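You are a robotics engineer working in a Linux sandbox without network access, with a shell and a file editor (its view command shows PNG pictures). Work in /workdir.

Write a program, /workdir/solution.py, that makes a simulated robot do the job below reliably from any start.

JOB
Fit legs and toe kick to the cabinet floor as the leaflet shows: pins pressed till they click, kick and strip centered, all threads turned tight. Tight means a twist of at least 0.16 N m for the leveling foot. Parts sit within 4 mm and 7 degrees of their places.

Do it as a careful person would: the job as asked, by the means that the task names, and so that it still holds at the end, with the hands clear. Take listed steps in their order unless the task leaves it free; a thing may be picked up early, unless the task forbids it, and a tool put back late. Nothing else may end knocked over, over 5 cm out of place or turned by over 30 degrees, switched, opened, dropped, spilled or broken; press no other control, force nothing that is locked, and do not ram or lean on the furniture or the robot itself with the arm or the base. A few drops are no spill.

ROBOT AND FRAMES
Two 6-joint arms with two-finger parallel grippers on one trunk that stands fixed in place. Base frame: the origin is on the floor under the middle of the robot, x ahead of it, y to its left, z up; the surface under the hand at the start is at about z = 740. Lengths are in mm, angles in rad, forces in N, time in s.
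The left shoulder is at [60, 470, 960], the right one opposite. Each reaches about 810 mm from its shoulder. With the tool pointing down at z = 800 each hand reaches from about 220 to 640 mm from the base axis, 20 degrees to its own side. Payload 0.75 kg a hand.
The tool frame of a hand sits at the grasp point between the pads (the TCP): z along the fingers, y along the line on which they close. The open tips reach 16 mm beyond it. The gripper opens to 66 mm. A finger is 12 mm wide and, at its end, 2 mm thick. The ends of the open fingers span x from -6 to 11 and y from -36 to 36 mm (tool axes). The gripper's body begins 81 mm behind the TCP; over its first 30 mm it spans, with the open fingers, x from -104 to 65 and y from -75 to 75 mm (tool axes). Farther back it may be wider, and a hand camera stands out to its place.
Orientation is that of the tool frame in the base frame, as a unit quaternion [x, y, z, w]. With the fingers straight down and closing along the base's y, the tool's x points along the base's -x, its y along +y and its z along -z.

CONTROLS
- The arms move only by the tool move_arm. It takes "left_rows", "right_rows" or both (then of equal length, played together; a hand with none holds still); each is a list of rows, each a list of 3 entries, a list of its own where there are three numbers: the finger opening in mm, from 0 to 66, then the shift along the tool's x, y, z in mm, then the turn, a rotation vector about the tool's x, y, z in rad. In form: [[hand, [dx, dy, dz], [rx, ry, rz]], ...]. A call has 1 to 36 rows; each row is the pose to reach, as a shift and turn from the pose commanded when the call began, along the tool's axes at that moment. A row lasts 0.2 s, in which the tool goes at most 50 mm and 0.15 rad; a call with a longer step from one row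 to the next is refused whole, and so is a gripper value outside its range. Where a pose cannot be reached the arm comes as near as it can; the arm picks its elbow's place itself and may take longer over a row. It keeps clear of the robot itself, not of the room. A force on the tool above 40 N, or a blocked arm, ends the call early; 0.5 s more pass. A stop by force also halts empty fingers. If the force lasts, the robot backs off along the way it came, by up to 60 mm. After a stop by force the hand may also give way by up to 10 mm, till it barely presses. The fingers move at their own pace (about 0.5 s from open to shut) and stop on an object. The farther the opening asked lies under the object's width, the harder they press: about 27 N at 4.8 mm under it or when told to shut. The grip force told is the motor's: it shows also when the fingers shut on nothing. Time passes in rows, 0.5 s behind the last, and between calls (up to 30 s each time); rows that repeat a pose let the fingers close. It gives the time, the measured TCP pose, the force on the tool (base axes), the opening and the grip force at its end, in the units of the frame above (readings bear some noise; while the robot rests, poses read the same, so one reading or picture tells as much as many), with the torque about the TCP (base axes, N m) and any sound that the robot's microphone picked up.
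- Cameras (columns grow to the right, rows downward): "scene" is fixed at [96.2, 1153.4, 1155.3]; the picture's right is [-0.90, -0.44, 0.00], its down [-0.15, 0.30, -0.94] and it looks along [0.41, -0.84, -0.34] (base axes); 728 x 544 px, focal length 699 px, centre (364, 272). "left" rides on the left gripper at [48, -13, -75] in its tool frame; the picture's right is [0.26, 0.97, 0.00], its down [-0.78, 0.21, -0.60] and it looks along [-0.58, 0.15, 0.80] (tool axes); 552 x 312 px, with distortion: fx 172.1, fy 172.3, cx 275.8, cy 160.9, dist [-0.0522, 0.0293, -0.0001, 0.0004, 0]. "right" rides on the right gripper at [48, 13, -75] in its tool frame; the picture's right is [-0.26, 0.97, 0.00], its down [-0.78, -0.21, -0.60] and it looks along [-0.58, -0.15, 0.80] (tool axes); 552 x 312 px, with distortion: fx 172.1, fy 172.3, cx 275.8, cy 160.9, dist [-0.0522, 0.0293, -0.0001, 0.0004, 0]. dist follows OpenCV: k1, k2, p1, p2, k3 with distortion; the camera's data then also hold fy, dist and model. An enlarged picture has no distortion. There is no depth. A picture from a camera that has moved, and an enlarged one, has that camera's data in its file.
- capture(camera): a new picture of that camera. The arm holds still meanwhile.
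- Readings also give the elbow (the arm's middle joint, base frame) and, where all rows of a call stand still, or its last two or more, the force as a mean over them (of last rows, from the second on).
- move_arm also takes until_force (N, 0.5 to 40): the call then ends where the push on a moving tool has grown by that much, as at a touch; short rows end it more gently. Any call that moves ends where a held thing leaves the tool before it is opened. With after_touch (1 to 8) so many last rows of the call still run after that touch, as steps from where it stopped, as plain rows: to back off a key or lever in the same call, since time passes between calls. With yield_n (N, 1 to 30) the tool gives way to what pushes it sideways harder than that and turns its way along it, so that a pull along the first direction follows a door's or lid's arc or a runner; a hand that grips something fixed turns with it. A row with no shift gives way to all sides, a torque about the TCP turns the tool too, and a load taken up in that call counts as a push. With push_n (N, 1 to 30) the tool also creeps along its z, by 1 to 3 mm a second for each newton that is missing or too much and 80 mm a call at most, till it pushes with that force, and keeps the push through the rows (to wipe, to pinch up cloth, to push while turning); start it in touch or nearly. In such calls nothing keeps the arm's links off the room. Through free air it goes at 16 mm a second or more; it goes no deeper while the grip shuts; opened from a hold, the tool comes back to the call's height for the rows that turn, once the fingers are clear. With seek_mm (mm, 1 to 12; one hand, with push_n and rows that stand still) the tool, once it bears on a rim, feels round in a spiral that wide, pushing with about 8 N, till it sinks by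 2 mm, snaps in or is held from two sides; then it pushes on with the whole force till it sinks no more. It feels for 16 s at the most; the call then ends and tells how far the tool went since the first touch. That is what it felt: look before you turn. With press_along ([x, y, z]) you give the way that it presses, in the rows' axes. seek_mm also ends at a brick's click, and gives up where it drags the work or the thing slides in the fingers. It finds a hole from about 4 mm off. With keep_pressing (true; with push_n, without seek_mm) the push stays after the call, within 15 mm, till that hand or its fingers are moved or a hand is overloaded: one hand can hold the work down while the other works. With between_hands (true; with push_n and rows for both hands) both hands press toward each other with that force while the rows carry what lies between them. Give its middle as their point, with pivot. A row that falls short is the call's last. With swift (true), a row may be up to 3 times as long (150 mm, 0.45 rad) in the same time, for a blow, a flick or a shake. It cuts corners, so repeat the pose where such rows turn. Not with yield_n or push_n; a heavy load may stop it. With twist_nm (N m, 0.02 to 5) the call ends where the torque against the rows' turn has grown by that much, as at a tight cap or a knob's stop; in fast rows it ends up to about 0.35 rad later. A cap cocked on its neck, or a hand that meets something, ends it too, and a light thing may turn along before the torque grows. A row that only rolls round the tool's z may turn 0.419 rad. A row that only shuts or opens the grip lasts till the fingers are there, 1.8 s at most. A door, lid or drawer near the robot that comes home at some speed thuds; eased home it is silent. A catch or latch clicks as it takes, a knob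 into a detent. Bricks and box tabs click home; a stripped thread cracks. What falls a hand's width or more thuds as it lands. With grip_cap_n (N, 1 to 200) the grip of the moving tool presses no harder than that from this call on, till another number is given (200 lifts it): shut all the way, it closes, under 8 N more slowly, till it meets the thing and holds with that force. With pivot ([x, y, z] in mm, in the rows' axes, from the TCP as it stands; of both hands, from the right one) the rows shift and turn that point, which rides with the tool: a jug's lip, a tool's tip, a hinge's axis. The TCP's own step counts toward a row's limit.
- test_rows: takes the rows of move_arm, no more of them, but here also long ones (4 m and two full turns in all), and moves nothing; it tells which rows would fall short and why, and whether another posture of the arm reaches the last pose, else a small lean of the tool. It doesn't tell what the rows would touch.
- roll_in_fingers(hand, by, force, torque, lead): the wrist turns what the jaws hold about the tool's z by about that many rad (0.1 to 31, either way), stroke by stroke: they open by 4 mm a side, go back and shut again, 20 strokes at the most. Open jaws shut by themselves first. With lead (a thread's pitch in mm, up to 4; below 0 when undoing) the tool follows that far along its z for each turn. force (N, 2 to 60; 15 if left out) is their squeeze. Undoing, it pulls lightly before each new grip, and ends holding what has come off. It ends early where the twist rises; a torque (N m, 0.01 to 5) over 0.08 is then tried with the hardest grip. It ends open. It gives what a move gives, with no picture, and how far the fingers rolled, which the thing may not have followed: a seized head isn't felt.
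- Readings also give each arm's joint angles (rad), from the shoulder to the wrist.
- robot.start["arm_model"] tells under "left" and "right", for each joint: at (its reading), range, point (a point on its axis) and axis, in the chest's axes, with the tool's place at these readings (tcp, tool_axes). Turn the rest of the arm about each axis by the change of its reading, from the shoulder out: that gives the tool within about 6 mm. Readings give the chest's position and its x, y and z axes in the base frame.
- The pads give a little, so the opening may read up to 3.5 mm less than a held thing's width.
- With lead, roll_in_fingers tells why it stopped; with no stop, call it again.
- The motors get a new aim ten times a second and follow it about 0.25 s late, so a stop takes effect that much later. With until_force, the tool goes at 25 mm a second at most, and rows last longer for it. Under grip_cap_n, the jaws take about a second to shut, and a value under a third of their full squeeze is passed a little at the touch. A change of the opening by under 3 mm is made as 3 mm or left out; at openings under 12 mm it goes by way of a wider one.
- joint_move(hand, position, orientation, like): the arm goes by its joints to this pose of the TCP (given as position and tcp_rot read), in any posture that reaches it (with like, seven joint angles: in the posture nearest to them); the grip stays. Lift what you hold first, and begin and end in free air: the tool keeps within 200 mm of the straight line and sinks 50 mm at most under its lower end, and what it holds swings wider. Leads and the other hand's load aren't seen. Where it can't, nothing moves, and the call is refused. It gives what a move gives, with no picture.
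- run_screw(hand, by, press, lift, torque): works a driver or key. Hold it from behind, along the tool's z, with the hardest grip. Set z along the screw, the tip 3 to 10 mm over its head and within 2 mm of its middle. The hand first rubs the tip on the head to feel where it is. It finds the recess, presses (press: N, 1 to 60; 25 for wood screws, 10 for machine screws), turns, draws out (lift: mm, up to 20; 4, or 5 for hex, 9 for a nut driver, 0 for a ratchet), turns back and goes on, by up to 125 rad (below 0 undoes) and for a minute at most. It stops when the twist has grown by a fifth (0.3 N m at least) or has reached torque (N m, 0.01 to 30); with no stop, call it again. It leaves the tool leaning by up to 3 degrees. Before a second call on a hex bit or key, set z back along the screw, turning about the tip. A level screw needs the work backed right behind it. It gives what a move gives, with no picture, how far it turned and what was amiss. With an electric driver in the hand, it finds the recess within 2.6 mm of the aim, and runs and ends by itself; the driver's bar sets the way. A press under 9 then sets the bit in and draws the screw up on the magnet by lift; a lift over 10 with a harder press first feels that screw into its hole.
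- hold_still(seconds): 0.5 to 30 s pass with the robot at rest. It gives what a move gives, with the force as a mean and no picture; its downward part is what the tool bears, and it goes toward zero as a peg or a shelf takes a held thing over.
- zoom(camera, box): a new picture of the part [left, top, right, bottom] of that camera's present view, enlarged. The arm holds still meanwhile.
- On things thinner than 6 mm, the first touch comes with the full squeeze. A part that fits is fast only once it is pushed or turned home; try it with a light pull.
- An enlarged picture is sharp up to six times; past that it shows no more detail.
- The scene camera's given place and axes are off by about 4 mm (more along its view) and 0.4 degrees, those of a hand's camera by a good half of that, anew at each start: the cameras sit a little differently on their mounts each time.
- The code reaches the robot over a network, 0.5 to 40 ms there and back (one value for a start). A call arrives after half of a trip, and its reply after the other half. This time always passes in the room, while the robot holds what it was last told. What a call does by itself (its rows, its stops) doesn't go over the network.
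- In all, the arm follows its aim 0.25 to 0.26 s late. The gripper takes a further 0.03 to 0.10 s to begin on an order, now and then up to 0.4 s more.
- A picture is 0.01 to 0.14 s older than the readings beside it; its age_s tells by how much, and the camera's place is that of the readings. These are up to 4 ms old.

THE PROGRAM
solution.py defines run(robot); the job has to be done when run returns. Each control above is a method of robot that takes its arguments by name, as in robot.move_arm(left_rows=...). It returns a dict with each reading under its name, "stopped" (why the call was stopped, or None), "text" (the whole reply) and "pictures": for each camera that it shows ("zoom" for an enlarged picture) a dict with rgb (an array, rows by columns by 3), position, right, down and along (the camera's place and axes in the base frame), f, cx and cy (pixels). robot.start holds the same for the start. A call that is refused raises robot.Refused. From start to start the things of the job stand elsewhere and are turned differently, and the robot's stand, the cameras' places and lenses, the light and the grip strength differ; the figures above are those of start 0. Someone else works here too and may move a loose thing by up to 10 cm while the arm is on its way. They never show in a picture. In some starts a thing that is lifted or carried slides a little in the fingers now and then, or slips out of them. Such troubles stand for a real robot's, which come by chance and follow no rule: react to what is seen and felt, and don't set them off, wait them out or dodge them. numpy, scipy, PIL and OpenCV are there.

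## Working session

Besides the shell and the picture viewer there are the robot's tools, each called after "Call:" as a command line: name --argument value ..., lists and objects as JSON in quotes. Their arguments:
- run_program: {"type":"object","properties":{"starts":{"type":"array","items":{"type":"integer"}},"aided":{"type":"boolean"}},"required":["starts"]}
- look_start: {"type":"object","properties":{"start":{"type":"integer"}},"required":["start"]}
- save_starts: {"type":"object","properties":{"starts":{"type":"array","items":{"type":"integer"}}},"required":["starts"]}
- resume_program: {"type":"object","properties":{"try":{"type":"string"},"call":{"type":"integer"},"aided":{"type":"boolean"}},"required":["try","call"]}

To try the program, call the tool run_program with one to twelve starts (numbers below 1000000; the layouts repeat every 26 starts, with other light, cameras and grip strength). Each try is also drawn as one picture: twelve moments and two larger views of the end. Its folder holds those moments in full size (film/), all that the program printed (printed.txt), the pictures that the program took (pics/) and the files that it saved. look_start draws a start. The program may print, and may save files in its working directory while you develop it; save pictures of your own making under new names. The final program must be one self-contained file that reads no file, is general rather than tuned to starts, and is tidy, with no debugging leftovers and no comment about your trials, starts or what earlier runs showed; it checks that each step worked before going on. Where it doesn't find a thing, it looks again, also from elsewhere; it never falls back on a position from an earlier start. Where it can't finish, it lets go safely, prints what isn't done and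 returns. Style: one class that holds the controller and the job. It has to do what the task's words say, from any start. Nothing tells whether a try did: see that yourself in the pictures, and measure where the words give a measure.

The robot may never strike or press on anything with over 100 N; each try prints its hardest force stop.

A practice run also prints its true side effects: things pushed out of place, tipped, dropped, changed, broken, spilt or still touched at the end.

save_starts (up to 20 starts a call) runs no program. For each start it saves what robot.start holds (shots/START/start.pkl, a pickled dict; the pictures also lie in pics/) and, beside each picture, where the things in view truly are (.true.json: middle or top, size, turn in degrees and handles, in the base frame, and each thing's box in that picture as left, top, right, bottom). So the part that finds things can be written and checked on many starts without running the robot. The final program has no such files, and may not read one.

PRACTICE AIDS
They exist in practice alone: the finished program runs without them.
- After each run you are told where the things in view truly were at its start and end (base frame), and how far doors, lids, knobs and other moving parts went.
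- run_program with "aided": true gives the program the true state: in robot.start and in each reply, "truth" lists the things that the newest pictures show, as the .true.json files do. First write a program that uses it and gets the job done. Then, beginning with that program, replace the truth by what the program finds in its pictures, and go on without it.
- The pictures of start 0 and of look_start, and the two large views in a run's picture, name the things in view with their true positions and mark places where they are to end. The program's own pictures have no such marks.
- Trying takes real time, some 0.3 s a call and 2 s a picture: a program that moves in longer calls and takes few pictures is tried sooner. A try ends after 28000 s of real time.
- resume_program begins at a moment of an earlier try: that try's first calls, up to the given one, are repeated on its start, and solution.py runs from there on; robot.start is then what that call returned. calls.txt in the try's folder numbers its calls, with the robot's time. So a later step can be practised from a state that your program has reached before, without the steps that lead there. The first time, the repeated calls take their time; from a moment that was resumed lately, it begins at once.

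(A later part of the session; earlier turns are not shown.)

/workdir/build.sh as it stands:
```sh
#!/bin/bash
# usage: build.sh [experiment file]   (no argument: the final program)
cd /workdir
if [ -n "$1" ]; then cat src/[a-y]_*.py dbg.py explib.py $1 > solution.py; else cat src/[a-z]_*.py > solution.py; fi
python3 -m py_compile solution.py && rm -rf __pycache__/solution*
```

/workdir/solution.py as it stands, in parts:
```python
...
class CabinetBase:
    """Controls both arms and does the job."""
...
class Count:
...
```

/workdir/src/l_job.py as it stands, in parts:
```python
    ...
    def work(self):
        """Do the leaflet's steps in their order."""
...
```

```bash
cd /workdir; cat src/i_pick.py src/j_place.py
```

```text
    # ------------------------------------------------------------ fine motion

    def glide(self, hand, path, pace=.3, load=0., **options):
        """Follow a joint path with the aim led by what sag and friction hold back, and by load at its end."""
        lead = self.lead(hand, path[-1], np.clip((path[-1] - path[0]) / (.5 * PLAY), -1, 1))
        return self.follow(hand, [*(q + lead for q in path), path[-1] + lead + load], pace, **options)

    def slide_to(self, hand, goal, pace=.3, load=0., start=None):
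        """Move the tool straight to a pose."""
        path = self.line(hand, self.tool(hand) if start is None else start, goal)
        if path is None:
            raise Trouble('the %s hand cannot reach its aim' % hand)
        first = self.arms[hand].q if start is None else self.joints_for(hand, start, .1)
        if not self.glide(hand, [first, *path], pace, load):
            raise Trouble('the %s hand met something' % hand)
        return path[-1] - self.arms[hand].q

    def trace(self, hand, poses, pace, load=0., **options):
        """Go through close-set tool poses under a steady load."""
        path = [self.joints_for(hand, T, .1) for T in poses]
        if any(q is None for q in path):
            raise Trouble('the %s hand cannot reach its aim' % hand)
        lead = [self.lead(hand, q, np.clip((q - p) / PLAY, -1, 1)) for p, q in zip(path, path[1:])]
        if not self.follow(hand, [q + ahead + load for q, ahead in zip(path, lead[:1] + lead)], pace, **options):
            raise Trouble('the %s hand met something' % hand)

    def lower(self, hand, goal, lift=15., pace=.4):
        """Come down on a pose from lift above it, every joint moving, so that friction acts the same each time."""
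        arm = self.arms[hand]
        q, top = self.joints_for(hand, goal, .08), self.joints_for(hand, moved(goal, EZ * lift), .15)
        if q is None or top is None:
            raise Trouble('the %s hand cannot reach its aim' % hand)
        way = np.where(abs(q - top) < 2.5 * PLAY, 2.5 * PLAY * np.where(q - top < -.004, -1, 1), q - top)
        back, lead = self.lead(hand, q, np.sign(q - way - arm.q)), self.lead(hand, q, np.sign(way))
        if not self.follow(hand, [arm.q + back, q - way + back, q - way + lead, q + lead], pace):
            raise Trouble('the %s hand met something' % hand)
        return q - arm.q

    def learn(self, hand, short, share=1.):
        arm = self.arms[hand]
        arm.trim = np.clip(arm.trim + share * short, -.07, .07)

    def load(self, hand, force, point):
        """How far the joints' aims must lie ahead to press with force at a world point."""
        _, axes, pivots = chain(hand, self.arms[hand].q)
        return np.cross(axes, (point - pivots) / 1000) @ force / STIFFNESS

    def settle(self, hand, goal, point=FINGER_TIP, sideways=1., upright=1.5, tries=4):
        """Bring a point of the tool to where it belongs at goal, learning what the soft joints leave undone."""
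        for attempt in range(tries):
            short = self.lower(hand, goal) if attempt or self.tool(hand)[2, 3] < goal[2, 3] + 12 else self.slide_to(hand, goal, .4)
            miss = apply(goal, point) - apply(self.tool(hand), point)
            self.learn(hand, short, .8 if attempt < 2 else .5)
            if norm(miss[:2]) < sideways and abs(miss[2]) < upright:
                break
        return miss

    def hover(self, hand, goal, skip=()):
        """Travel to above a pose and come down on it."""
        above = moved(goal, EZ * 15)
        self.travel(hand, above if self.joints_for(hand, above, .06) is not None else goal, skip)
        self.learn(hand, self.lower(hand, goal, pace=.5))

    def rise(self, hand, height, pace=.5):
        path = self.raised(hand, self.tool(hand), self.tool(hand)[2, 3] + height)
        if not path or not self.glide(hand, [self.arms[hand].q, *path], pace):
            raise Trouble('the %s hand cannot rise' % hand)

    # ------------------------------------------------------------ picking

    def nearby(self, place, skip=()):
        """Screens of the things around a place."""
        skip = (*skip, *(arm.held.thing for arm in self.arms.values() if arm.held))
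        return screens_of([t for t in self.things if not any(t is other for other in skip)
                           and distance(SHAPES[t.kind], apply(inv(t.T), [place]))[0] < 110])

    def sight(self, hand, thing, T):
        """Look closely at a resting thing that should be at T."""
        s, tip = SHAPES[thing.kind], apply(self.tool(hand), FINGER_TIP)
        points = apply(T, part_points(thing.kind))
        view = self.look(hand, points[np.linalg.norm(points - tip, axis=1) < 260], 14)
        prior = spread([5, 5, 1.5], [.7, .7, 5], lever=apply(T, s.middle) - T[:3, 3])
        return fit(s, T, prior, [view], self.nearby(T[:3, 3], [thing]), view.f / 35)

    def sight_held(self, hand, view=None):
        """Measure how the part lies in the fingers, searching wider where it seems to have slid."""
        arm, held = self.arms[hand], self.arms[hand].held
        s, points = SHAPES[held.thing.kind], apply(held.T, part_points(held.thing.kind))
        if not self.grips(hand):
            raise Trouble('the %s has left the fingers' % held.thing.kind)

        def measure(view, T):
            own = Record(**{**vars(view), 'T': arm.mount, 'screens': [(fingers(view.width, .7), frame())]})
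            return fit(s, T, spread([2, .5, 2], [.8, 3, .8], lever=held.hold.pinch - T[:3, 3]), [own], (), view.f / 60)

        near = apply(self.tool(hand), points[np.linalg.norm(points, axis=1) < 130])
        found = measure(view or self.look(hand, near, 8), held.T)
        if found.score < max(.45, .8 * held.score):
            view, pinch = self.look(hand, near, 20), frame(held.hold.pinch)
            found = max((measure(view, pinch @ frame([x, 0, z], turn(EY * a * DEG)) @ inv(pinch) @ held.T)
                         for x in (0, -6, 6) for z in (0, 5, 10) for a in (0, -10, 10)), key=lambda found: found.score)
        if found.score < .45:
            raise Trouble('the %s does not lie in the fingers as it should' % held.thing.kind)
        held.T, held.score = found.T, found.score

    def pick(self, move):
        """Take a part with the planned hold; tells whether it was where it was thought to be."""
        hand, hold, thing = move.hand, move.hold, move.thing
        arm, lean = self.arms[hand], leaning(thing.kind, move.lean)
        back, room = lean @ inv(hold.T), hold.width + 14 + 30 * abs(move.lean) * (thing.kind == 'kick')
        self.park(OTHER[hand])
        arm.opening = min(66., room + 12)
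        top = apply(move.source, part_points(thing.kind))[:, 2].max()
        self.hover(hand, moved(move.source @ back, EZ * max(top + 18 - apply(move.source @ back, FINGER_TIP)[2], 35)))
        found = self.sight(hand, thing, move.source)
        if found.score < .5:
            self.rediscover(thing, middle_of(thing))
            return False
        thing.T = found.T
        arm.opening = room
        self.settle(hand, found.T @ back, hold.pinch, 1.5, 1.5, 3)
        grip = inv(self.tool(hand)) @ found.T @ lean
        grip[1, 3] -= apply(grip @ inv(hold.T), hold.pinch)[1]
        arm.held = Record(thing=thing, hold=hold, T=grip, score=0., source=found.T)
        self.set_fingers(hand, 0, grip_cap_n=200)
        if not self.grips(hand):
            raise Trouble('the fingers missed the %s' % thing.kind)
        self.rise(hand, 30, .35)
        self.sight_held(hand)
        return True

    # ------------------------------------------------------------ placing

    def carried(self, hand):
        """Where the held part is."""
        return self.tool(hand) @ self.arms[hand].held.T

    def lookout(self, hand, target, above, focus):
        """A tool pose near above from which the target shows well around focus, past the held part."""
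        arm, s = self.arms[hand], SHAPES[target.kind]
        points, others, best = self.bulk(hand), self.nearby(focus, [target]), (-1, None)
        for up, out, count in ((0, 0, 1), (5, 25, 6), (10, 50, 8), (45, 50, 8)):
            for angle in np.arange(count) * 2 * PI / count:
                T = moved(above, [out * np.cos(angle), out * np.sin(angle), up])
                if self.joints_for(hand, moved(T, EZ * 15)) is None or self.clearance(apply(T, points)) < 6:
                    continue
                view = Record(T=T @ arm.mount, f=arm.lens.f * 3, centre=arm.lens.centre * 3, size=arm.lens.size * 3,
                              screens=[(fingers(int(arm.width), 1.5), T), (SHAPES[arm.held.thing.kind], T @ arm.held.T)])
                P, _, weight = visible_edges(view, s, target.T, others)
                worth = weight @ np.exp(-(np.linalg.norm(P - focus, axis=1) / 45) ** 2) * (1 - out / 250 - up / 200)
                best = max(best, (worth, T), key=lambda pair: pair[0])
        return above if best[1] is None else best[1]

    def sight_target(self, hand, target, focus):
        """Measure the held part and the thing that it goes to in one picture; None where that isn't seen."""
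        held = self.arms[hand].held
        radius = 150 if held.thing.kind in BARS else 50
        own = apply(self.carried(hand), part_points(held.thing.kind))
        own = own[np.linalg.norm(own - self.tool(hand)[:3, 3], axis=1) < 110]
        theirs = apply(target.T, part_points(target.kind))
        view = self.look(hand, np.vstack([own, focus, theirs[np.linalg.norm(theirs - focus, axis=1) < radius]]), 6)
        self.sight_held(hand, view)
        screens = [(SHAPES[held.thing.kind], self.carried(hand)), *self.nearby(focus, [target])]
        lean = 1. if target.kind in ('leg', 'clip', 'kick') else .25
        prior = spread([2.5, 2.5, .7], [lean, lean, 1.2], lever=focus - target.T[:3, 3])
        found = fit(SHAPES[target.kind], target.T, prior, [view], screens, view.f / 45)
        return found.T if found.score > .45 else None

    def aim(self, hand, target, place, above, focus):
        """Find the target from near above, a pose of the held part; all are given in the panel's frame.

        Returns where the panel is, going by the target, whose own place on it is place.
        """
        for _ in range(3):
            spot = apply(self.panel.T, focus)
            self.hover(hand, self.lookout(hand, target, self.panel.T @ above @ inv(self.arms[hand].held.T), spot))
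            T = self.sight_target(hand, target, spot)
            if T is not None:
                return T @ inv(place)
            self.follow_panel(hand)
        raise Trouble('the %s was not seen where it should be' % target.kind)

    def sight_across(self, hand, target, T, nose):
        """Correct how the held part lies to the target, which is at T, by the fixed camera's side view."""
        arm = self.arms[hand]
        held, now = arm.held, self.carried(hand)
        own, theirs, point = SHAPES[held.thing.kind], SHAPES[target.kind], apply(now, nose)
        points = np.vstack([apply(now, part_points(held.thing.kind)), apply(T, part_points(target.kind))])
        view = self.look_across(points[np.linalg.norm(points - point, axis=1) < 110], 12)
        others = screens_of(t for t in self.things if t is not target and t is not held.thing)
        found = fit(theirs, T, spread(3, .2, lever=point - T[:3, 3]), [view], others + [(own, now)], 12)
        if found.score < .55 or found.seen < 40:
            return
        view.T = T @ inv(found.T) @ view.T
        ray = aligning(EZ, point - apply(self.tool(hand), arm.mount[:3, 3]))
        prior = spread([.6, .6, 1.6], .35, ray, point - now[:3, 3])
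        found = fit(own, now, prior, [view], others + [(theirs, T)], 7)
        if found.score > .55:
            held.T = inv(self.tool(hand)) @ found.T

    def peck(self, hand, seat, entry, nose, aside):
        """Try once to dip the held part's nose into its opening, which it meets entry above its seat."""
        back = inv(self.arms[hand].held.T)
        touch, dip = (moved(seat, aside + seat[:3, 2] * (entry - depth)) @ back for depth in (2, 6))
        self.lower(hand, touch, 17, .3)
        miss = apply(touch @ inv(back), nose) - apply(self.carried(hand), nose)
        self.slide_to(hand, dip, .2, start=touch)
        height = (apply(self.carried(hand), nose) - apply(seat, nose)) @ seat[:3, 2]
        if height < entry - 3:
            return True
        self.rise(hand, 8, .3)
        self.learn(hand, inverse(hand, moved(touch, miss * [1, 1, 0])) - inverse(hand, touch), .5)
        return False

    def enter(self, hand, target, place, way):
        """Bring the held part into its opening and down to place, in the panel's frame; returns that seat."""
        held, nose, entry = self.arms[hand].held, EZ * way.nose, way.entry
        base = inv(self.panel.T) @ target.T
        for attempt in range(4):
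            panel = self.aim(hand, target, base, moved(place, EZ * (entry + 20)), apply(place, nose + EZ * entry))
            seat = panel @ place
            self.travel(hand, moved(seat, EZ * (entry + 20)) @ inv(held.T))
            self.settle(hand, moved(seat, EZ * (entry + 5)) @ inv(held.T), apply(held.T, nose), .9, 2.5, 2)
            if attempt % 2 == 0:
                self.sight_across(hand, target, panel @ base, nose)
            for k in range(4):
                aside = turn(EZ * (attempt + k * 2 * PI / 3)) @ EX * (.6 * (attempt + 1) if k else 0)
                if self.peck(hand, seat, entry, nose, aside):
                    if entry < 20 or self.sink(hand, seat, entry - 13, 2) < 4:
                        return seat
                    self.rise(hand, 12, .3)
        raise Trouble('the %s did not go in' % held.thing.kind)

    def hook(self, hand, target, place, way):
        """Hook the held bar into what takes it and press it down to place, in the panel's frame; returns that seat."""
        held, entry = self.arms[hand].held, way.entry
        kind, base = held.thing.kind, inv(self.panel.T) @ target.T
        for attempt in range(4):
            seat = self.aim(hand, target, base, moved(place, EZ * (entry + 25)), place[:3, 3]) @ place
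            wide = (1, 1.5, .6, 1.2)[attempt]

            def tool_at(lean, aside, height):
                return seat @ hooked(kind, lean, aside, height) @ inv(held.T)

            def height():
                return apply(inv(seat) @ self.carried(hand), BARS[kind].edge)[2]

            self.hover(hand, tool_at(1, wide, entry + 20))
            self.settle(hand, tool_at(1, wide, entry + 7), apply(held.T, BARS[kind].edge), 1., 2.5, 2)
            down = self.load(hand, -3 * EZ, seat[:3, 3] + entry * EZ)
            self.slide_to(hand, tool_at(1, wide, entry - 3), .15, down)
            touch = height()
            over = self.load(hand, -2 * np.sign(BARS[kind].aside) * seat[:3, 1], seat[:3, 3] + entry * EZ)
            self.trace(hand, [tool_at(1, aside, entry - 3) for aside in (wide, 0, -.5)], .08, down + over)
            self.trace(hand, [tool_at(lean, -.5, entry - 3 - 5 * (1 - lean)) for lean in (1, .75, .5, .25, 0)], .2, down + over)
            if touch - height() > 3.5:
                self.shift(hand, seat, max(height() - 3, 3))
                self.sink(hand, seat, 0, way.force)
                if touch - height() > entry - 7:
                    return seat
            self.rise(hand, entry + 15 - height(), .3)
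        raise Trouble('the %s did not go in' % kind)

    def sink(self, hand, seat, level, force):
        """Take the held part down to a level above its seat and press on it; returns how far it stays above that."""
        held, up = self.arms[hand].held, seat[:3, 2]
        now = self.carried(hand)
        self.slide_to(hand, moved(now, up * (level - (now - seat)[:3, 3] @ up)) @ inv(held.T), .25,
                      self.load(hand, -force * up, apply(self.tool(hand), held.hold.pinch)))
        return (self.carried(hand) - seat)[:3, 3] @ up - level

    def relax(self, hand):
        """Stop pressing, without moving."""
        arm = self.arms[hand]
        self.follow(hand, [arm.q + self.lead(hand, arm.q)], .4)

    def release(self, hand, slack=10.):
        arm = self.arms[hand]
        self.relax(hand)
        thing = arm.held.thing
        thing.T = self.carried(hand)
        self.set_fingers(hand, max(arm.width, arm.held.hold.width) + slack)
        arm.held = None
        top = apply(thing.T, part_points(thing.kind))[:, 2].max()
        self.rise(hand, max(30, top + 14 - apply(self.tool(hand), FINGER_TIP)[2]))

    def put_down(self, hand, goal):
        """Set the held part down on a free place."""
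        held = self.arms[hand].held
        self.hover(hand, moved(goal, EZ * 14) @ inv(held.T))
        self.slide_to(hand, goal @ inv(held.T), .2, self.load(hand, -4 * EZ, goal[:3, 3]))
        self.release(hand, 14)
        held.thing.T = moved(goal, (held.thing.T - goal)[:3, 3] * [1, 1, 0])

    # ------------------------------------------------------------ checking and finishing

    def confirm(self, hand, thing, seat):
        """Check by sight that a part stands at its seat, looking from the side if need be."""
        found = self.sight(hand, thing, seat)
        for yaw in (-1., 0.):
            if found.score < .5 or norm(gap(found.T, seat)[:3]) > 3.5:
                self.overlook(hand, apply(seat, SHAPES[thing.kind].middle), 210, yaw * SIDE[hand])
                found = self.sight(hand, thing, seat)
        if found.score < .5 or norm(gap(found.T, seat)[:3]) > 5:
            raise Trouble('the %s is not at its place' % thing.kind)
        return found.T

    def press(self, pin, seat):
        """Press on a pin's head with the shut fingers, harder and harder, till it clicks; tells whether it did."""
        top, clicks = apply(seat, 14 * EZ), self.clicks
        hand, tool = self.easiest([frame(top, pointing(yaw, tilt)) @ frame(-FINGER_TIP)
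                                   for yaw in np.arange(12) * PI / 6 for tilt in (0, .2, .4)], 0, [pin])
        self.park(OTHER[hand])
        self.arms[hand].opening = 0.
        self.hover(hand, moved(tool, EZ * 30))
        found = self.sight(hand, pin, seat)
        if found.score > .5:
            tool = moved(tool, (found.T - seat)[:3, 3] * [1, 1, 0])
        self.settle(hand, moved(tool, EZ * 7), tries=2)
        for force in (13, 19, 25, 31):
            path = [self.arms[hand].q, self.joints_for(hand, tool, .1)]
            if not self.glide(hand, path, .2, self.load(hand, -force * EZ, top)) or self.clicks > clicks:
                break
        self.rise(hand, 30)
        if self.clicks == clicks and found.score > .5:
            raise Trouble('a pin did not click')
        return self.clicks > clicks

    def sight_bar(self, bar):
        """Measure where a seated bar lies on the panel; tells whether it was seen there."""
        s, place = SHAPES[bar.kind], inv(self.panel.T) @ bar.T
        others = screens_of(t for t in self.fitted.values() if t is not bar)
        leans = [frame([0, y, 0], turn(-EX * a * DEG)) for y, a in (((0, 0), (0, 3), (0, 6), (0, -3)) if bar.kind == 'kick'
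                                                                    else ((0, 0), (3, 0), (-3, 0)))]
        for end, yaw in ((-1, 0.), (1, 0.), (-1, -.6), (1, -.6)):
            aim = apply(self.panel.T, [125 * end, 40, 60])
            hand = 'left' if aim[1] > 0 else 'right'
            self.park(OTHER[hand])
            self.arms[hand].opening = 0.
            view = self.overlook(hand, aim, 270, yaw * SIDE[hand])
            if view is None:
                continue
            panel = fit(SHAPES['panel'], self.panel.T, spread([4, 4, 1], .4), [view],
                        others + [(s, bar.T @ lean) for lean in leans], 8)
            prior = spread([.3, 1.5, 1], [2.5, .15, .3], panel.T[:3, :3])
            found = max((fit(s, panel.T @ place @ lean, prior, [view], others, 4) for lean in leans), key=lambda f: f.score)
            length = end_of(view, bar.kind, found.T, end)
            if min(panel.score, found.score) > .5 and length:
                bar.T = self.panel.T @ inv(panel.T) @ found.T @ frame([end * (length - s.high[0]), 0, 0])
                return True
        return False

    def centre(self, bar):
        """Slide a bar along its seat till it is in the middle; tells whether it was in its seat."""
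        for _ in range(6):
            if not self.sight_bar(bar):
                return False
            off = (inv(self.panel.T) @ bar.T)[0, 3]
            if abs(off) < 1.4:
                return True
            seat = bar.T @ frame([-off, 0, 0])
            move = self.plan(bar, twins(bar.kind, seat), 20, False)
            if move is None:
                break
            hand, hold, arm = move.hand, move.hold, self.arms[move.hand]
            tool = move.source @ leaning(bar.kind, move.lean) @ inv(hold.T)
            self.park(OTHER[hand])
            arm.opening = hold.width + 18
            self.hover(hand, moved(tool, EZ * 45))
            self.settle(hand, tool, hold.pinch, 1., 1.5, 3)
            arm.held = Record(thing=bar, hold=hold, T=inv(self.tool(hand)) @ bar.T, score=0., source=bar.T)
            self.set_fingers(hand, 0, grip_cap_n=200)
            self.shift(hand, seat, 4)
            self.sink(hand, seat, 0, 3)
            self.release(hand)
            bar.T = seat
        raise Trouble('the %s could not be centred' % bar.kind)

    def shift(self, hand, seat, level):
        """Bring the held bar to the middle of its seat, at a level above it."""
        goal = seat @ frame(EZ * level)
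        for _ in range(3):
            short = self.slide_to(hand, goal @ inv(self.arms[hand].held.T), .15)
            if abs((goal - self.carried(hand))[:3, 3] @ seat[:3, 0]) < .6:
                break
            self.learn(hand, short, .7)
```

```bash
cd /workdir; cat src/k_screw.py src/l_job.py src/z_run.py; cat > exp.py <<'E'
def run(robot):
    CabinetBase(Count(robot)).work()
E
./build.sh exp.py; wc solution.py; free -m
```

```text
    # ------------------------------------------------------------ screwing

    def stroke_for(self, foot):
        """The hand and the tool poses, in the foot's frame, of the best clockwise stroke around a foot."""
        best = -np.inf, None, None
        for hold in holds('foot'):
            lean = angle_between(hold.T[2, :3], -EZ)
            if lean < .65:
                tools = np.array([frame(R=turn(-EZ * a * DEG)) @ inv(hold.T) for a in range(0, 720, 10)])
                for hand in SIDE:
                    world = frame(foot.T[:3, 3]) @ tools
                    extra = self.hardness(hand, world, 25) - over(lean, 0, .5)
                    smooth = abs(np.diff(inverse(hand, world), axis=0)).max(1) < .5
                    runs = ''.join('x' if ok else ' ' for ok in (extra[1:] < 4) & (extra[:-1] < 4) & smooth)
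                    run = max(runs.split() or [''], key=len)
                    worth = min(len(run), 16) - 8 * lean
                    if len(run) > 3 and worth > best[0]:
                        best = worth, hand, tools[runs.index(run):][:len(run) + 1]
        if best[1] is None:
            raise Trouble('no hand can turn the foot')
        return best[1:]

    def tighten(self, foot, seat):
        """Screw a foot down stroke by stroke; the capped grip slips before the thread can suffer.

        Tells whether the foot was on its leg.
        """
        hand, stroke = self.stroke_for(foot)
        arm, turns = self.arms[hand], 0.
        self.park(OTHER[hand])
        arm.opening = 60.
        self.hover(hand, moved(frame(foot.T[:3, 3]) @ stroke[0], EZ * 30))
        found = self.sight(hand, foot, foot.T)
        if found.score < .5:
            return False
        while turns < 6:
            level = seat[2, 3] + max(THREAD_TRAVEL - 1.5 - turns * THREAD_PITCH, -.5)
            poses = frame([*found.T[:2, 3], level]) @ stroke
            if turns:
                self.trace(hand, poses[::-1], 3.3, swift=True)
            else:
                self.settle(hand, poses[0])
            self.set_fingers(hand, 0, grip_cap_n=CLUTCH)
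            if not 41 < arm.width < 49:
                raise Trouble('the fingers missed the foot')
            for part in np.array_split(np.arange(1, len(poses)), np.ceil((len(poses) - 1) / 11)):
                self.trace(hand, poses[part[0] - 1:part[-1] + 1], 3., swift=True)
                axis = self.tool(hand)[:3, 2]
                if arm.torque @ axis / axis[2] > TIGHT:
                    self.set_fingers(hand, 58)
                    self.rise(hand, 35)
                    return True
            turns += (len(poses) - 1) / 36
            self.set_fingers(hand, 58)
        raise Trouble('a foot did not get tight')

    # ------------------------------------------------------------ the job

    def bring(self, kind, place, rise):
        """Get a part of a kind into a hand with a hold that suits a place in the panel's frame; returns that hand."""
        choice = [self.busy] if self.busy else [t for t in self.things if t.kind == kind and not t.fitted]
        if not choice or not any(thing is choice[0] for thing in self.things):
            self.busy = self.busy or Record(kind=kind, T=self.panel.T, fitted=False)
            choice = [self.busy]
            self.rediscover(self.busy, middle_of(self.busy))
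        for _ in range(8):
            goals = twins(kind, self.panel.T @ place)
            moves = [self.plan(thing, goals, rise, False) for thing in choice]
            if min(move.cost if move else np.inf for move in moves) > (11 if kind == 'pin' else 3):
                moves = [self.plan(thing, goals, rise) for thing in choice]
            if not any(moves):
                raise Trouble('no hand can bring a %s to its place' % kind)
            move = min(filter(None, moves), key=lambda move: move.cost)
            self.busy, choice = move.thing, [move.thing]
            if not self.pick(move):
                continue
            if move.last:
                self.arms[move.hand].held.T = self.arms[move.hand].held.T @ inv(goals[move.way]) @ goals[0]
                return move.hand
            self.put_down(move.hand, move.goal)
        raise Trouble('the %s could not be taken' % kind)

    def stage_strip(self):
        """Lay the strip ready on the panel if the fitted kick would keep the hand from taking it."""
        self.busy = None
        goals = twins('strip', self.panel.T @ FITS['strip'].seats[0] @ hooked('strip', 1, 1, FITS['strip'].entry))
        for strip in [thing for thing in self.things if thing.kind == 'strip']:
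            things = self.things
            self.things = [thing for thing in things if thing.kind != 'kick'] + [
                Record(kind='kick', T=self.panel.T @ FITS['kick'].seats[0] @ frame(R=turn(-EX * a))) for a in (0, .11)]
            move = self.plan(strip, goals, 35, False)
            self.things = things
            staging = self.plan(strip, twins('strip', self.panel.T @ LANES['strip']), 130, False)
            if staging and (move is None or move.cost > staging.cost + 4):
                self.put_down(self.bring('strip', LANES['strip'], 130), self.panel.T @ LANES['strip'])
        self.busy = None

    def insert(self, kind, slot):
        """Put a part of a kind into its place; returns its seat as measured."""
        way, place = FITS[kind], FITS[kind].seats[slot]
        base = self.fitted.get((way.base, slot), self.panel)
        if kind == 'strip':
            place = inv(self.panel.T) @ self.fitted['kick', 0].T @ inv(FITS['kick'].seats[0]) @ place
            place[0, 3] = 0
        if kind in BARS:
            hand = self.bring(kind, place @ hooked(kind, 1, 1, way.entry), 35)
            seat = self.hook(hand, base, place, way)
        else:
            hand = self.bring(kind, place, way.entry + 30)
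            self.busy.clicks = self.clicks
            seat = self.enter(hand, base, place, way)
            level = THREAD_TRAVEL * (kind == 'foot')
            if self.sink(hand, seat, level, way.force) > 4.5:
                raise Trouble('the %s did not go down' % kind)
        self.release(hand, 14 if kind == 'foot' else 10)
        self.busy.T = self.panel.T @ place @ frame(EZ * THREAD_TRAVEL * (kind == 'foot'))
        if kind in ('socket', 'leg', 'clip'):
            self.confirm(hand, self.busy, seat)
        return seat

    def finish(self, kind, seat):
        """Click, tighten or centre the part that was just put in; tells whether it was there."""
        if kind == 'pin':
            return self.clicks > self.busy.clicks or self.press(self.busy, seat)
        if kind == 'foot':
            return self.tighten(self.busy, seat)
        return kind not in BARS or self.centre(self.busy)

    def complete(self, kind, slot):
        """Fit one part, starting over where something goes wrong."""
        self.busy, seat, last = None, None, Trouble('a %s does not stay in its place' % kind)
        for _ in range(7):
            try:
                if kind == 'kick' and not (self.busy and self.busy.kind == kind):
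                    self.stage_strip()
                if seat is None:
                    seat = self.insert(kind, slot)
                if self.finish(kind, seat):
                    self.fitted[kind, slot], self.busy.fitted = self.busy, True
                    if kind not in BARS:
                        self.busy.T = self.panel.T @ FITS[kind].seats[slot]
                    return
                seat = None
            except self.mishaps as trouble:
                last = trouble
                self.recover()
        raise last

    def recover(self):
        """Get both hands empty and into free air."""
        for hand, arm in self.arms.items():
            held = arm.held
            if held and arm.width < 3:
                arm.held = None
                held.thing.T = self.tool(hand) @ held.T
                self.things = [thing for thing in self.things if thing is not held.thing]
            elif not held and arm.opening == 0 and arm.width > 3:
                self.set_fingers(hand, arm.width + 12)
            if self.clearance(apply(self.tool(hand), self.bulk(hand))) < 12:
                self.rise(hand, 40, .3)
            if arm.held:
                rest = self.rests(held.thing, None)[0] if held.thing.kind in BARS else [held.source]
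                self.put_down(hand, min(rest, key=lambda T: norm(gap(T, self.carried(hand))[3:])))

    def work(self):
        """Do the leaflet's steps in their order."""
        steps = [(kind, slot) for kind, way in FITS.items() for slot in range(len(way.seats))]
        try:
            self.survey()
            while steps:
                self.complete(*steps[0])
                steps.pop(0)
        except self.mishaps as trouble:
            print('Stopped because %s. Not done: %s.' % (trouble, ', '.join('%s %d' % (k, n + 1) for k, n in steps)))
        for hand in SIDE:
            try:
                self.park(hand)
            except self.mishaps as trouble:
                print('The %s hand stays where it is: %s.' % (hand, trouble))


def run(robot):
    CabinetBase(robot).work()
  2050  13380 106752 solution.py
               total        used        free      shared  buff/cache   available
Mem:            3984         341        3584          13         280        3643
Swap:              0           0           0
```

Call:
run_program --starts '[0,1,2,3,5,7,9,10]'

```text
start 0: the program ran to its end; ended at 959 s after 625 calls; force stops 0; side effects: none; picture: runs/030_start0/film.png
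truly, at the start (base frame, mm): cabinet floor panel middle [410.0, 203.0, 749.0], turned -94.0 degrees; leg socket middle [308.0, 474.0, 757.0], turned 5.0 degrees; square leg middle [484.0, -93.0, 791.0], turned -161.0 degrees; leg socket middle [422.0, 544.0, 757.0], turned 14.0 degrees; square leg middle [633.0, -152.0, 791.0], turned 103.0 degrees; leg socket middle [519.0, 468.0, 757.0], turned 13.0 degrees; square leg middle [473.0, -192.0, 791.0], turned -84.0 degrees; leg socket middle [630.0, 665.0, 757.0], turned 98.0 degrees; square leg middle [590.0, -90.0, 791.0], turned -6.0 degrees; toe kick clip middle [723.0, 585.0, 754.0], turned -84.0 degrees; toe kick clip middle [583.0, 562.0, 754.0], turned -179.0 degrees; toe kick middle [649.0, 125.0, 786.0], turned -84.0 degrees; sealing strip middle [577.0, 203.0, 748.0], turned -90.0 degrees; locking pin middle [521.0, 545.0, 748.0], turned -152.0 degrees; leveling foot middle [551.0, -169.0, 752.0], turned -69.0 degrees; locking pin middle [680.0, 464.0, 748.0], turned -171.0 degrees
truly, at the end (base frame, mm): cabinet floor panel middle [411.0, 201.0, 749.0], turned -94.0 degrees; leg socket middle [337.0, 340.0, 766.0], turned -95.0 degrees; square leg middle [454.0, 47.0, 813.0], turned 175.0 degrees; leg socket middle [476.0, 329.0, 766.0], turned -96.0 degrees; square leg middle [339.0, 357.0, 813.0], turned -5.0 degrees; leg socket middle [455.0, 65.0, 766.0], turned 85.0 degrees; square leg middle [478.0, 346.0, 813.0], turned 173.0 degrees; leg socket middle [316.0, 75.0, 766.0], turned 85.0 degrees; square leg middle [314.0, 58.0, 813.0], turned -5.0 degrees; toe kick clip middle [468.0, 47.0, 798.0], turned -95.0 degrees; toe kick clip middle [491.0, 345.0, 798.0], turned -97.0 degrees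; toe kick middle [649.0, 125.0, 786.0], turned -84.0 degrees; sealing strip middle [577.0, 203.0, 748.0], turned -90.0 degrees; locking pin middle [457.0, 91.0, 763.0], turned 96.0 degrees; leveling foot middle [454.0, 47.0, 864.0], turned -3.0 degrees; locking pin middle [335.0, 313.0, 761.0], turned -107.0 degrees
Stopped because no hand can bring a foot to its place. Not done: foot 2, foot 3, foot 4, kick 1, strip 1.

start 1: the program ran to its end; ended at 737 s after 482 calls; force stops 0; side effects: none; picture: runs/030_start1/film.png
truly, at the start (base frame, mm): cabinet floor panel middle [422.0, 205.0, 749.0], turned -88.0 degrees; leg socket middle [402.0, 460.0, 757.0], turned -21.0 degrees; square leg middle [394.0, -70.0, 791.0], turned 114.0 degrees; leg socket middle [359.0, 543.0, 757.0], turned 3.0 degrees; square leg middle [584.0, -63.0, 791.0], turned 178.0 degrees; leg socket middle [504.0, 455.0, 757.0], turned 90.0 degrees; square leg middle [467.0, -218.0, 791.0], turned -145.0 degrees; leg socket middle [486.0, 550.0, 757.0], turned 9.0 degrees; square leg middle [600.0, -250.0, 791.0], turned 86.0 degrees; toe kick clip middle [657.0, 567.0, 754.0], turned 8.0 degrees; toe kick clip middle [679.0, 480.0, 754.0], turned 62.0 degrees; toe kick middle [641.0, 180.0, 786.0], turned -96.0 degrees; sealing strip middle [578.0, 200.0, 748.0], turned -90.0 degrees; locking pin middle [442.0, 699.0, 748.0], turned -142.0 degrees; leveling foot middle [661.0, -112.0, 752.0], turned 152.0 degrees; locking pin middle [610.0, 665.0, 748.0], turned -22.0 degrees
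truly, at the end (base frame, mm): cabinet floor panel middle [421.0, 204.0, 749.0], turned -88.0 degrees; leg socket middle [472.0, 338.0, 766.0], turned -88.0 degrees; square leg middle [471.0, 356.0, 813.0], turned 92.0 degrees; leg socket middle [340.0, 69.0, 766.0], turned 92.0 degrees; square leg middle [341.0, 51.0, 813.0], turned -178.0 degrees; leg socket middle [480.0, 74.0, 766.0], turned 92.0 degrees; square leg middle [481.0, 57.0, 813.0], turned 92.0 degrees; leg socket middle [332.0, 335.0, 766.0], turned -88.0 degrees; square leg middle [331.0, 353.0, 813.0], turned 2.0 degrees; toe kick clip middle [657.0, 567.0, 754.0], turned 8.0 degrees; toe kick clip middle [484.0, 356.0, 798.0], turned -88.0 degrees; toe kick middle [641.0, 180.0, 786.0], turned -96.0 degrees; sealing strip middle [578.0, 200.0, 748.0], turned -90.0 degrees; locking pin middle [473.0, 312.0, 761.0], turned -110.0 degrees; leveling foot middle [661.0, -112.0, 752.0], turned 152.0 degrees; locking pin middle [333.0, 308.0, 761.0], turned -67.0 degrees
Stopped because no hand can bring a clip to its place. Not done: clip 2, foot 1, foot 2, foot 3, foot 4, kick 1, strip 1.

start 2: the program ran to its end; ended at 256 s after 162 calls; force stops 0; side effects: none; picture: runs/030_start2/film.png
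truly, at the start (base frame, mm): cabinet floor panel middle [415.0, 100.0, 749.0], turned -90.0 degrees; leg socket middle [368.0, 367.0, 757.0], turned 3.0 degrees; square leg middle [489.0, -175.0, 791.0], turned -22.0 degrees; leg socket middle [554.0, 592.0, 757.0], turned -174.0 degrees; square leg middle [317.0, -272.0, 791.0], turned -134.0 degrees; leg socket middle [480.0, 373.0, 757.0], turned 60.0 degrees; square leg middle [561.0, -158.0, 791.0], turned 25.0 degrees; leg socket middle [716.0, 232.0, 757.0], turned -91.0 degrees; square leg middle [499.0, -240.0, 791.0], turned -93.0 degrees; toe kick clip middle [565.0, 382.0, 754.0], turned -90.0 degrees; toe kick clip middle [664.0, 411.0, 754.0], turned 110.0 degrees; toe kick middle [631.0, 123.0, 786.0], turned -89.0 degrees; sealing strip middle [578.0, 85.0, 748.0], turned -91.0 degrees; locking pin middle [290.0, 362.0, 748.0], turned 155.0 degrees; leveling foot middle [571.0, -229.0, 752.0], turned -113.0 degrees; locking pin middle [566.0, 466.0, 748.0], turned 42.0 degrees
truly, at the end (base frame, mm): cabinet floor panel middle [415.0, 100.0, 749.0], turned -90.0 degrees; leg socket middle [330.0, 233.0, 766.0], turned -90.0 degrees; square leg middle [489.0, -175.0, 791.0], turned -22.0 degrees; leg socket middle [470.0, -33.0, 766.0], turned 90.0 degrees; square leg middle [317.0, -272.0, 791.0], turned -134.0 degrees; leg socket middle [470.0, 232.0, 766.0], turned -90.0 degrees; square leg middle [561.0, -158.0, 791.0], turned 25.0 degrees; leg socket middle [716.0, 232.0, 757.0], turned -91.0 degrees; square leg middle [499.0, -240.0, 791.0], turned -93.0 degrees; toe kick clip middle [565.0, 382.0, 754.0], turned -90.0 degrees; toe kick clip middle [664.0, 411.0, 754.0], turned 110.0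 degrees; toe kick middle [631.0, 123.0, 786.0], turned -89.0 degrees; sealing strip middle [578.0, 85.0, 748.0], turned -91.0 degrees; locking pin middle [290.0, 362.0, 748.0], turned 155.0 degrees; leveling foot middle [571.0, -229.0, 752.0], turned -113.0 degrees; locking pin middle [566.0, 466.0, 748.0], turned 42.0 degrees
Stopped because no hand can bring a socket to its place. Not done: socket 4, pin 1, pin 2, pin 3, pin 4, leg 1, leg 2, leg 3, leg 4, clip 1, clip 2, foot 1, foot 2, foot 3, foot 4, kick 1, strip 1.

start 3: the program ran to its end; ended at 699 s after 451 calls; force stops 0; side effects: none; picture: runs/030_start3/film.png
truly, at the start (base frame, mm): cabinet floor panel middle [408.0, 102.0, 749.0], turned -94.0 degrees; leg socket middle [307.0, 358.0, 757.0], turned -12.0 degrees; square leg middle [315.0, -163.0, 791.0], turned -155.0 degrees; leg socket middle [344.0, 426.0, 757.0], turned 1.0 degrees; square leg middle [510.0, -146.0, 791.0], turned 163.0 degrees; leg socket middle [487.0, 373.0, 757.0], turned -37.0 degrees; square leg middle [504.0, -284.0, 791.0], turned -51.0 degrees; leg socket middle [463.0, 632.0, 757.0], turned 22.0 degrees; square leg middle [298.0, -260.0, 791.0], turned -24.0 degrees; toe kick clip middle [679.0, 465.0, 754.0], turned 158.0 degrees; toe kick clip middle [724.0, 341.0, 754.0], turned -5.0 degrees; toe kick middle [660.0, 89.0, 786.0], turned -91.0 degrees; sealing strip middle [607.0, 170.0, 748.0], turned -90.0 degrees; locking pin middle [578.0, 636.0, 748.0], turned -171.0 degrees; leveling foot middle [439.0, -429.0, 752.0], turned -22.0 degrees; locking pin middle [447.0, 478.0, 748.0], turned -154.0 degrees
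truly, at the end (base frame, mm): cabinet floor panel middle [408.0, 102.0, 749.0], turned -94.0 degrees; leg socket middle [313.0, -24.0, 766.0], turned 86.0 degrees; square leg middle [474.0, 249.0, 813.0], turned 176.0 degrees; leg socket middle [332.0, 241.0, 766.0], turned -94.0 degrees; square leg middle [452.0, -51.0, 813.0], turned 86.0 degrees; leg socket middle [453.0, -33.0, 766.0], turned 86.0 degrees; square leg middle [333.0, 259.0, 813.0], turned -4.0 degrees; leg socket middle [472.0, 231.0, 766.0], turned -94.0 degrees; square leg middle [312.0, -42.0, 813.0], turned -94.0 degrees; toe kick clip middle [679.0, 465.0, 754.0], turned 158.0 degrees; toe kick clip middle [724.0, 341.0, 754.0], turned -5.0 degrees; toe kick middle [660.0, 89.0, 786.0], turned -91.0 degrees; sealing strip middle [607.0, 170.0, 748.0], turned -90.0 degrees; locking pin middle [470.0, 204.0, 761.0], turned -76.0 degrees; leveling foot middle [439.0, -429.0, 752.0], turned -22.0 degrees; locking pin middle [331.0, 214.0, 761.0], turned -68.0 degrees
Stopped because no hand can bring a clip to its place. Not done: clip 1, clip 2, foot 1, foot 2, foot 3, foot 4, kick 1, strip 1.

start 5: the program ran to its end; ended at 761 s after 499 calls; force stops 2, the hardest at 43 N; side effects: none; picture: runs/030_start5/film.png
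truly, at the start (base frame, mm): cabinet floor panel middle [391.0, 88.0, 749.0], turned -92.0 degrees; leg socket middle [602.0, 614.0, 757.0], turned 65.0 degrees; square leg middle [370.0, -358.0, 791.0], turned 57.0 degrees; leg socket middle [452.0, 371.0, 757.0], turned -5.0 degrees; square leg middle [474.0, -249.0, 791.0], turned -98.0 degrees; leg socket middle [549.0, 385.0, 757.0], turned -83.0 degrees; square leg middle [520.0, -296.0, 791.0], turned -89.0 degrees; leg socket middle [310.0, 584.0, 757.0], turned -157.0 degrees; square leg middle [434.0, -159.0, 791.0], turned 14.0 degrees; toe kick clip middle [658.0, 373.0, 754.0], turned 79.0 degrees; toe kick clip middle [772.0, 413.0, 754.0], turned 88.0 degrees; toe kick middle [635.0, 99.0, 786.0], turned -90.0 degrees; sealing strip middle [550.0, 65.0, 748.0], turned -90.0 degrees; locking pin middle [371.0, 421.0, 748.0], turned 120.0 degrees; leveling foot middle [317.0, -192.0, 752.0], turned -123.0 degrees; locking pin middle [320.0, 345.0, 748.0], turned -6.0 degrees
truly, at the end (base frame, mm): cabinet floor panel middle [394.0, 88.0, 749.0], turned -92.0 degrees; leg socket middle [443.0, -46.0, 766.0], turned 87.0 degrees; square leg middle [314.0, 243.0, 813.0], turned -92.0 degrees; leg socket middle [314.0, 225.0, 766.0], turned -92.0 degrees; square leg middle [302.0, -59.0, 813.0], turned -93.0 degrees; leg socket middle [454.0, 219.0, 766.0], turned -92.0 degrees; square leg middle [454.0, 236.0, 813.0], turned 87.0 degrees; leg socket middle [303.0, -41.0, 766.0], turned 87.0 degrees; square leg middle [442.0, -64.0, 813.0], turned -3.0 degrees; toe kick clip middle [467.0, 236.0, 798.0], turned -93.0 degrees; toe kick clip middle [772.0, 413.0, 754.0], turned 88.0 degrees;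 toe kick middle [635.0, 99.0, 786.0], turned -90.0 degrees; sealing strip middle [550.0, 65.0, 748.0], turned -90.0 degrees; locking pin middle [444.0, -20.0, 761.0], turned 132.0 degrees; leveling foot middle [317.0, -192.0, 752.0], turned -123.0 degrees; locking pin middle [453.0, 192.0, 761.0], turned -136.0 degrees
Stopped because no hand can bring a clip to its place. Not done: clip 2, foot 1, foot 2, foot 3, foot 4, kick 1, strip 1.

start 7: the program ran to its end; ended at 235 s after 154 calls; force stops 0; side effects: none; picture: runs/030_start7/film.png
truly, at the start (base frame, mm): cabinet floor panel middle [374.0, 137.0, 749.0], turned -91.0 degrees; leg socket middle [272.0, 455.0, 757.0], turned -110.0 degrees; square leg middle [399.0, -229.0, 791.0], turned 40.0 degrees; leg socket middle [356.0, 628.0, 757.0], turned -14.0 degrees; square leg middle [394.0, -104.0, 791.0], turned 143.0 degrees; leg socket middle [652.0, 284.0, 757.0], turned 68.0 degrees; square leg middle [588.0, -73.0, 791.0], turned -27.0 degrees; leg socket middle [444.0, 476.0, 757.0], turned -23.0 degrees; square leg middle [300.0, -107.0, 791.0], turned 106.0 degrees; toe kick clip middle [639.0, 393.0, 754.0], turned -60.0 degrees; toe kick clip middle [569.0, 568.0, 754.0], turned -176.0 degrees; toe kick middle [578.0, 154.0, 786.0], turned -91.0 degrees; sealing strip middle [528.0, 150.0, 748.0], turned -90.0 degrees; locking pin middle [430.0, 659.0, 748.0], turned 139.0 degrees; leveling foot middle [307.0, -236.0, 752.0], turned 131.0 degrees; locking pin middle [357.0, 393.0, 748.0], turned -92.0 degrees
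truly, at the end (base frame, mm): cabinet floor panel middle [374.0, 137.0, 749.0], turned -91.0 degrees; leg socket middle [427.0, 4.0, 766.0], turned 89.0 degrees; square leg middle [399.0, -229.0, 791.0], turned 40.0 degrees; leg socket middle [431.0, 269.0, 766.0], turned -91.0 degrees; square leg middle [394.0, -104.0, 791.0], turned 143.0 degrees; leg socket middle [652.0, 284.0, 757.0], turned 68.0 degrees; square leg middle [588.0, -73.0, 791.0], turned -27.0 degrees; leg socket middle [291.0, 271.0, 766.0], turned -91.0 degrees; square leg middle [300.0, -107.0, 791.0], turned 106.0 degrees; toe kick clip middle [639.0, 393.0, 754.0], turned -60.0 degrees; toe kick clip middle [569.0, 568.0, 754.0], turned -176.0 degrees; toe kick middle [578.0, 154.0, 786.0], turned -91.0 degrees; sealing strip middle [528.0, 150.0, 748.0], turned -90.0 degrees; locking pin middle [430.0, 659.0, 748.0], turned 139.0 degrees; leveling foot middle [307.0, -236.0, 752.0], turned 131.0 degrees; locking pin middle [357.0, 393.0, 748.0], turned -92.0 degrees
Stopped because no hand can bring a socket to its place. Not done: socket 4, pin 1, pin 2, pin 3, pin 4, leg 1, leg 2, leg 3, leg 4, clip 1, clip 2, foot 1, foot 2, foot 3, foot 4, kick 1, strip 1.

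start 9: the program ran to its end; ended at 1163 s after 578 calls; force stops 0; side effects: none; picture: runs/030_start9/film.png
truly, at the start (base frame, mm): cabinet floor panel middle [403.0, 156.0, 749.0], turned -89.0 degrees; leg socket middle [305.0, 434.0, 757.0], turned -15.0 degrees; square leg middle [558.0, -119.0, 791.0], turned -73.0 degrees; leg socket middle [324.0, 732.0, 757.0], turned -77.0 degrees; square leg middle [537.0, -301.0, 791.0], turned -61.0 degrees; leg socket middle [663.0, 492.0, 757.0], turned 25.0 degrees; square leg middle [374.0, -107.0, 791.0], turned 158.0 degrees; leg socket middle [497.0, 501.0, 757.0], turned 0.0 degrees; square leg middle [586.0, -51.0, 791.0], turned 122.0 degrees; toe kick clip middle [401.0, 517.0, 754.0], turned 110.0 degrees; toe kick clip middle [542.0, 687.0, 754.0], turned -15.0 degrees; toe kick middle [659.0, 150.0, 786.0], turned -97.0 degrees; sealing strip middle [571.0, 181.0, 748.0], turned -87.0 degrees; locking pin middle [317.0, 629.0, 748.0], turned 178.0 degrees; leveling foot middle [406.0, -310.0, 752.0], turned 83.0 degrees; locking pin middle [293.0, 574.0, 748.0], turned 133.0 degrees
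truly, at the end (base frame, mm): cabinet floor panel middle [403.0, 155.0, 749.0], turned -88.0 degrees; leg socket middle [321.0, 21.0, 766.0], turned 91.0 degrees; square leg middle [461.0, 6.0, 813.0], turned 2.0 degrees; leg socket middle [454.0, 289.0, 766.0], turned -89.0 degrees; square leg middle [537.0, -301.0, 791.0], turned -61.0 degrees; leg socket middle [461.0, 24.0, 766.0], turned 92.0 degrees; square leg middle [454.0, 307.0, 813.0], turned 91.0 degrees; leg socket middle [314.0, 285.0, 766.0], turned -89.0 degrees; square leg middle [586.0, -51.0, 791.0], turned 122.0 degrees; toe kick clip middle [401.0, 517.0, 754.0], turned 110.0 degrees; toe kick clip middle [542.0, 687.0, 754.0], turned -15.0 degrees; toe kick middle [659.0, 150.0, 786.0], turned -97.0 degrees; sealing strip middle [571.0, 181.0, 748.0], turned -87.0 degrees; locking pin middle [455.0, 263.0, 761.0], turned -77.0 degrees; leveling foot middle [406.0, -310.0, 752.0], turned 83.0 degrees; locking pin middle [461.0, 51.0, 761.0], turned 104.0 degrees
Stopped because no hand can bring a leg to its place. Not done: leg 3, leg 4, clip 1, clip 2, foot 1, foot 2, foot 3, foot 4, kick 1, strip 1.

start 10: the program ran to its end; ended at 989 s after 628 calls; force stops 0; side effects: none; picture: runs/030_start10/film.png
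truly, at the start (base frame, mm): cabinet floor panel middle [397.0, 163.0, 749.0], turned -90.0 degrees; leg socket middle [333.0, 425.0, 757.0], turned 168.0 degrees; square leg middle [510.0, -100.0, 791.0], turned 0.0 degrees; leg socket middle [309.0, 523.0, 757.0], turned 19.0 degrees; square leg middle [476.0, -230.0, 791.0], turned 113.0 degrees; leg socket middle [500.0, 422.0, 757.0], turned 24.0 degrees; square leg middle [377.0, -200.0, 791.0], turned -120.0 degrees; leg socket middle [450.0, 712.0, 757.0], turned 73.0 degrees; square leg middle [323.0, -273.0, 791.0], turned 68.0 degrees; toe kick clip middle [679.0, 446.0, 754.0], turned 156.0 degrees; toe kick clip middle [618.0, 634.0, 754.0], turned -146.0 degrees; toe kick middle [611.0, 174.0, 786.0], turned -97.0 degrees; sealing strip middle [685.0, 197.0, 748.0], turned 88.0 degrees; locking pin middle [435.0, 563.0, 748.0], turned -157.0 degrees; leveling foot middle [308.0, -84.0, 752.0], turned 158.0 degrees; locking pin middle [618.0, 466.0, 748.0], turned -122.0 degrees
truly, at the end (base frame, mm): cabinet floor panel middle [397.0, 160.0, 749.0], turned -89.0 degrees; leg socket middle [316.0, 26.0, 766.0], turned 92.0 degrees; square leg middle [447.0, 312.0, 813.0], turned 1.0 degrees; leg socket middle [309.0, 291.0, 766.0], turned -89.0 degrees; square leg middle [316.0, 9.0, 813.0], turned 92.0 degrees; leg socket middle [455.0, 29.0, 766.0], turned 91.0 degrees; square leg middle [309.0, 308.0, 813.0], turned 1.0 degrees; leg socket middle [448.0, 294.0, 766.0], turned -89.0 degrees; square leg middle [455.0, 11.0, 813.0], turned -179.0 degrees; toe kick clip middle [679.0, 446.0, 754.0], turned 156.0 degrees; toe kick clip middle [460.0, 313.0, 798.0], turned -89.0 degrees; toe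 kick middle [611.0, 174.0, 786.0], turned -97.0 degrees; sealing strip middle [685.0, 197.0, 748.0], turned 88.0 degrees; locking pin middle [309.0, 264.0, 761.0], turned -76.0 degrees; leveling foot middle [308.0, -84.0, 752.0], turned 158.0 degrees; locking pin middle [449.0, 267.0, 761.0], turned -79.0 degrees
Stopped because no hand can bring a clip to its place. Not done: clip 2, foot 1, foot 2, foot 3, foot 4, kick 1, strip 1.
```

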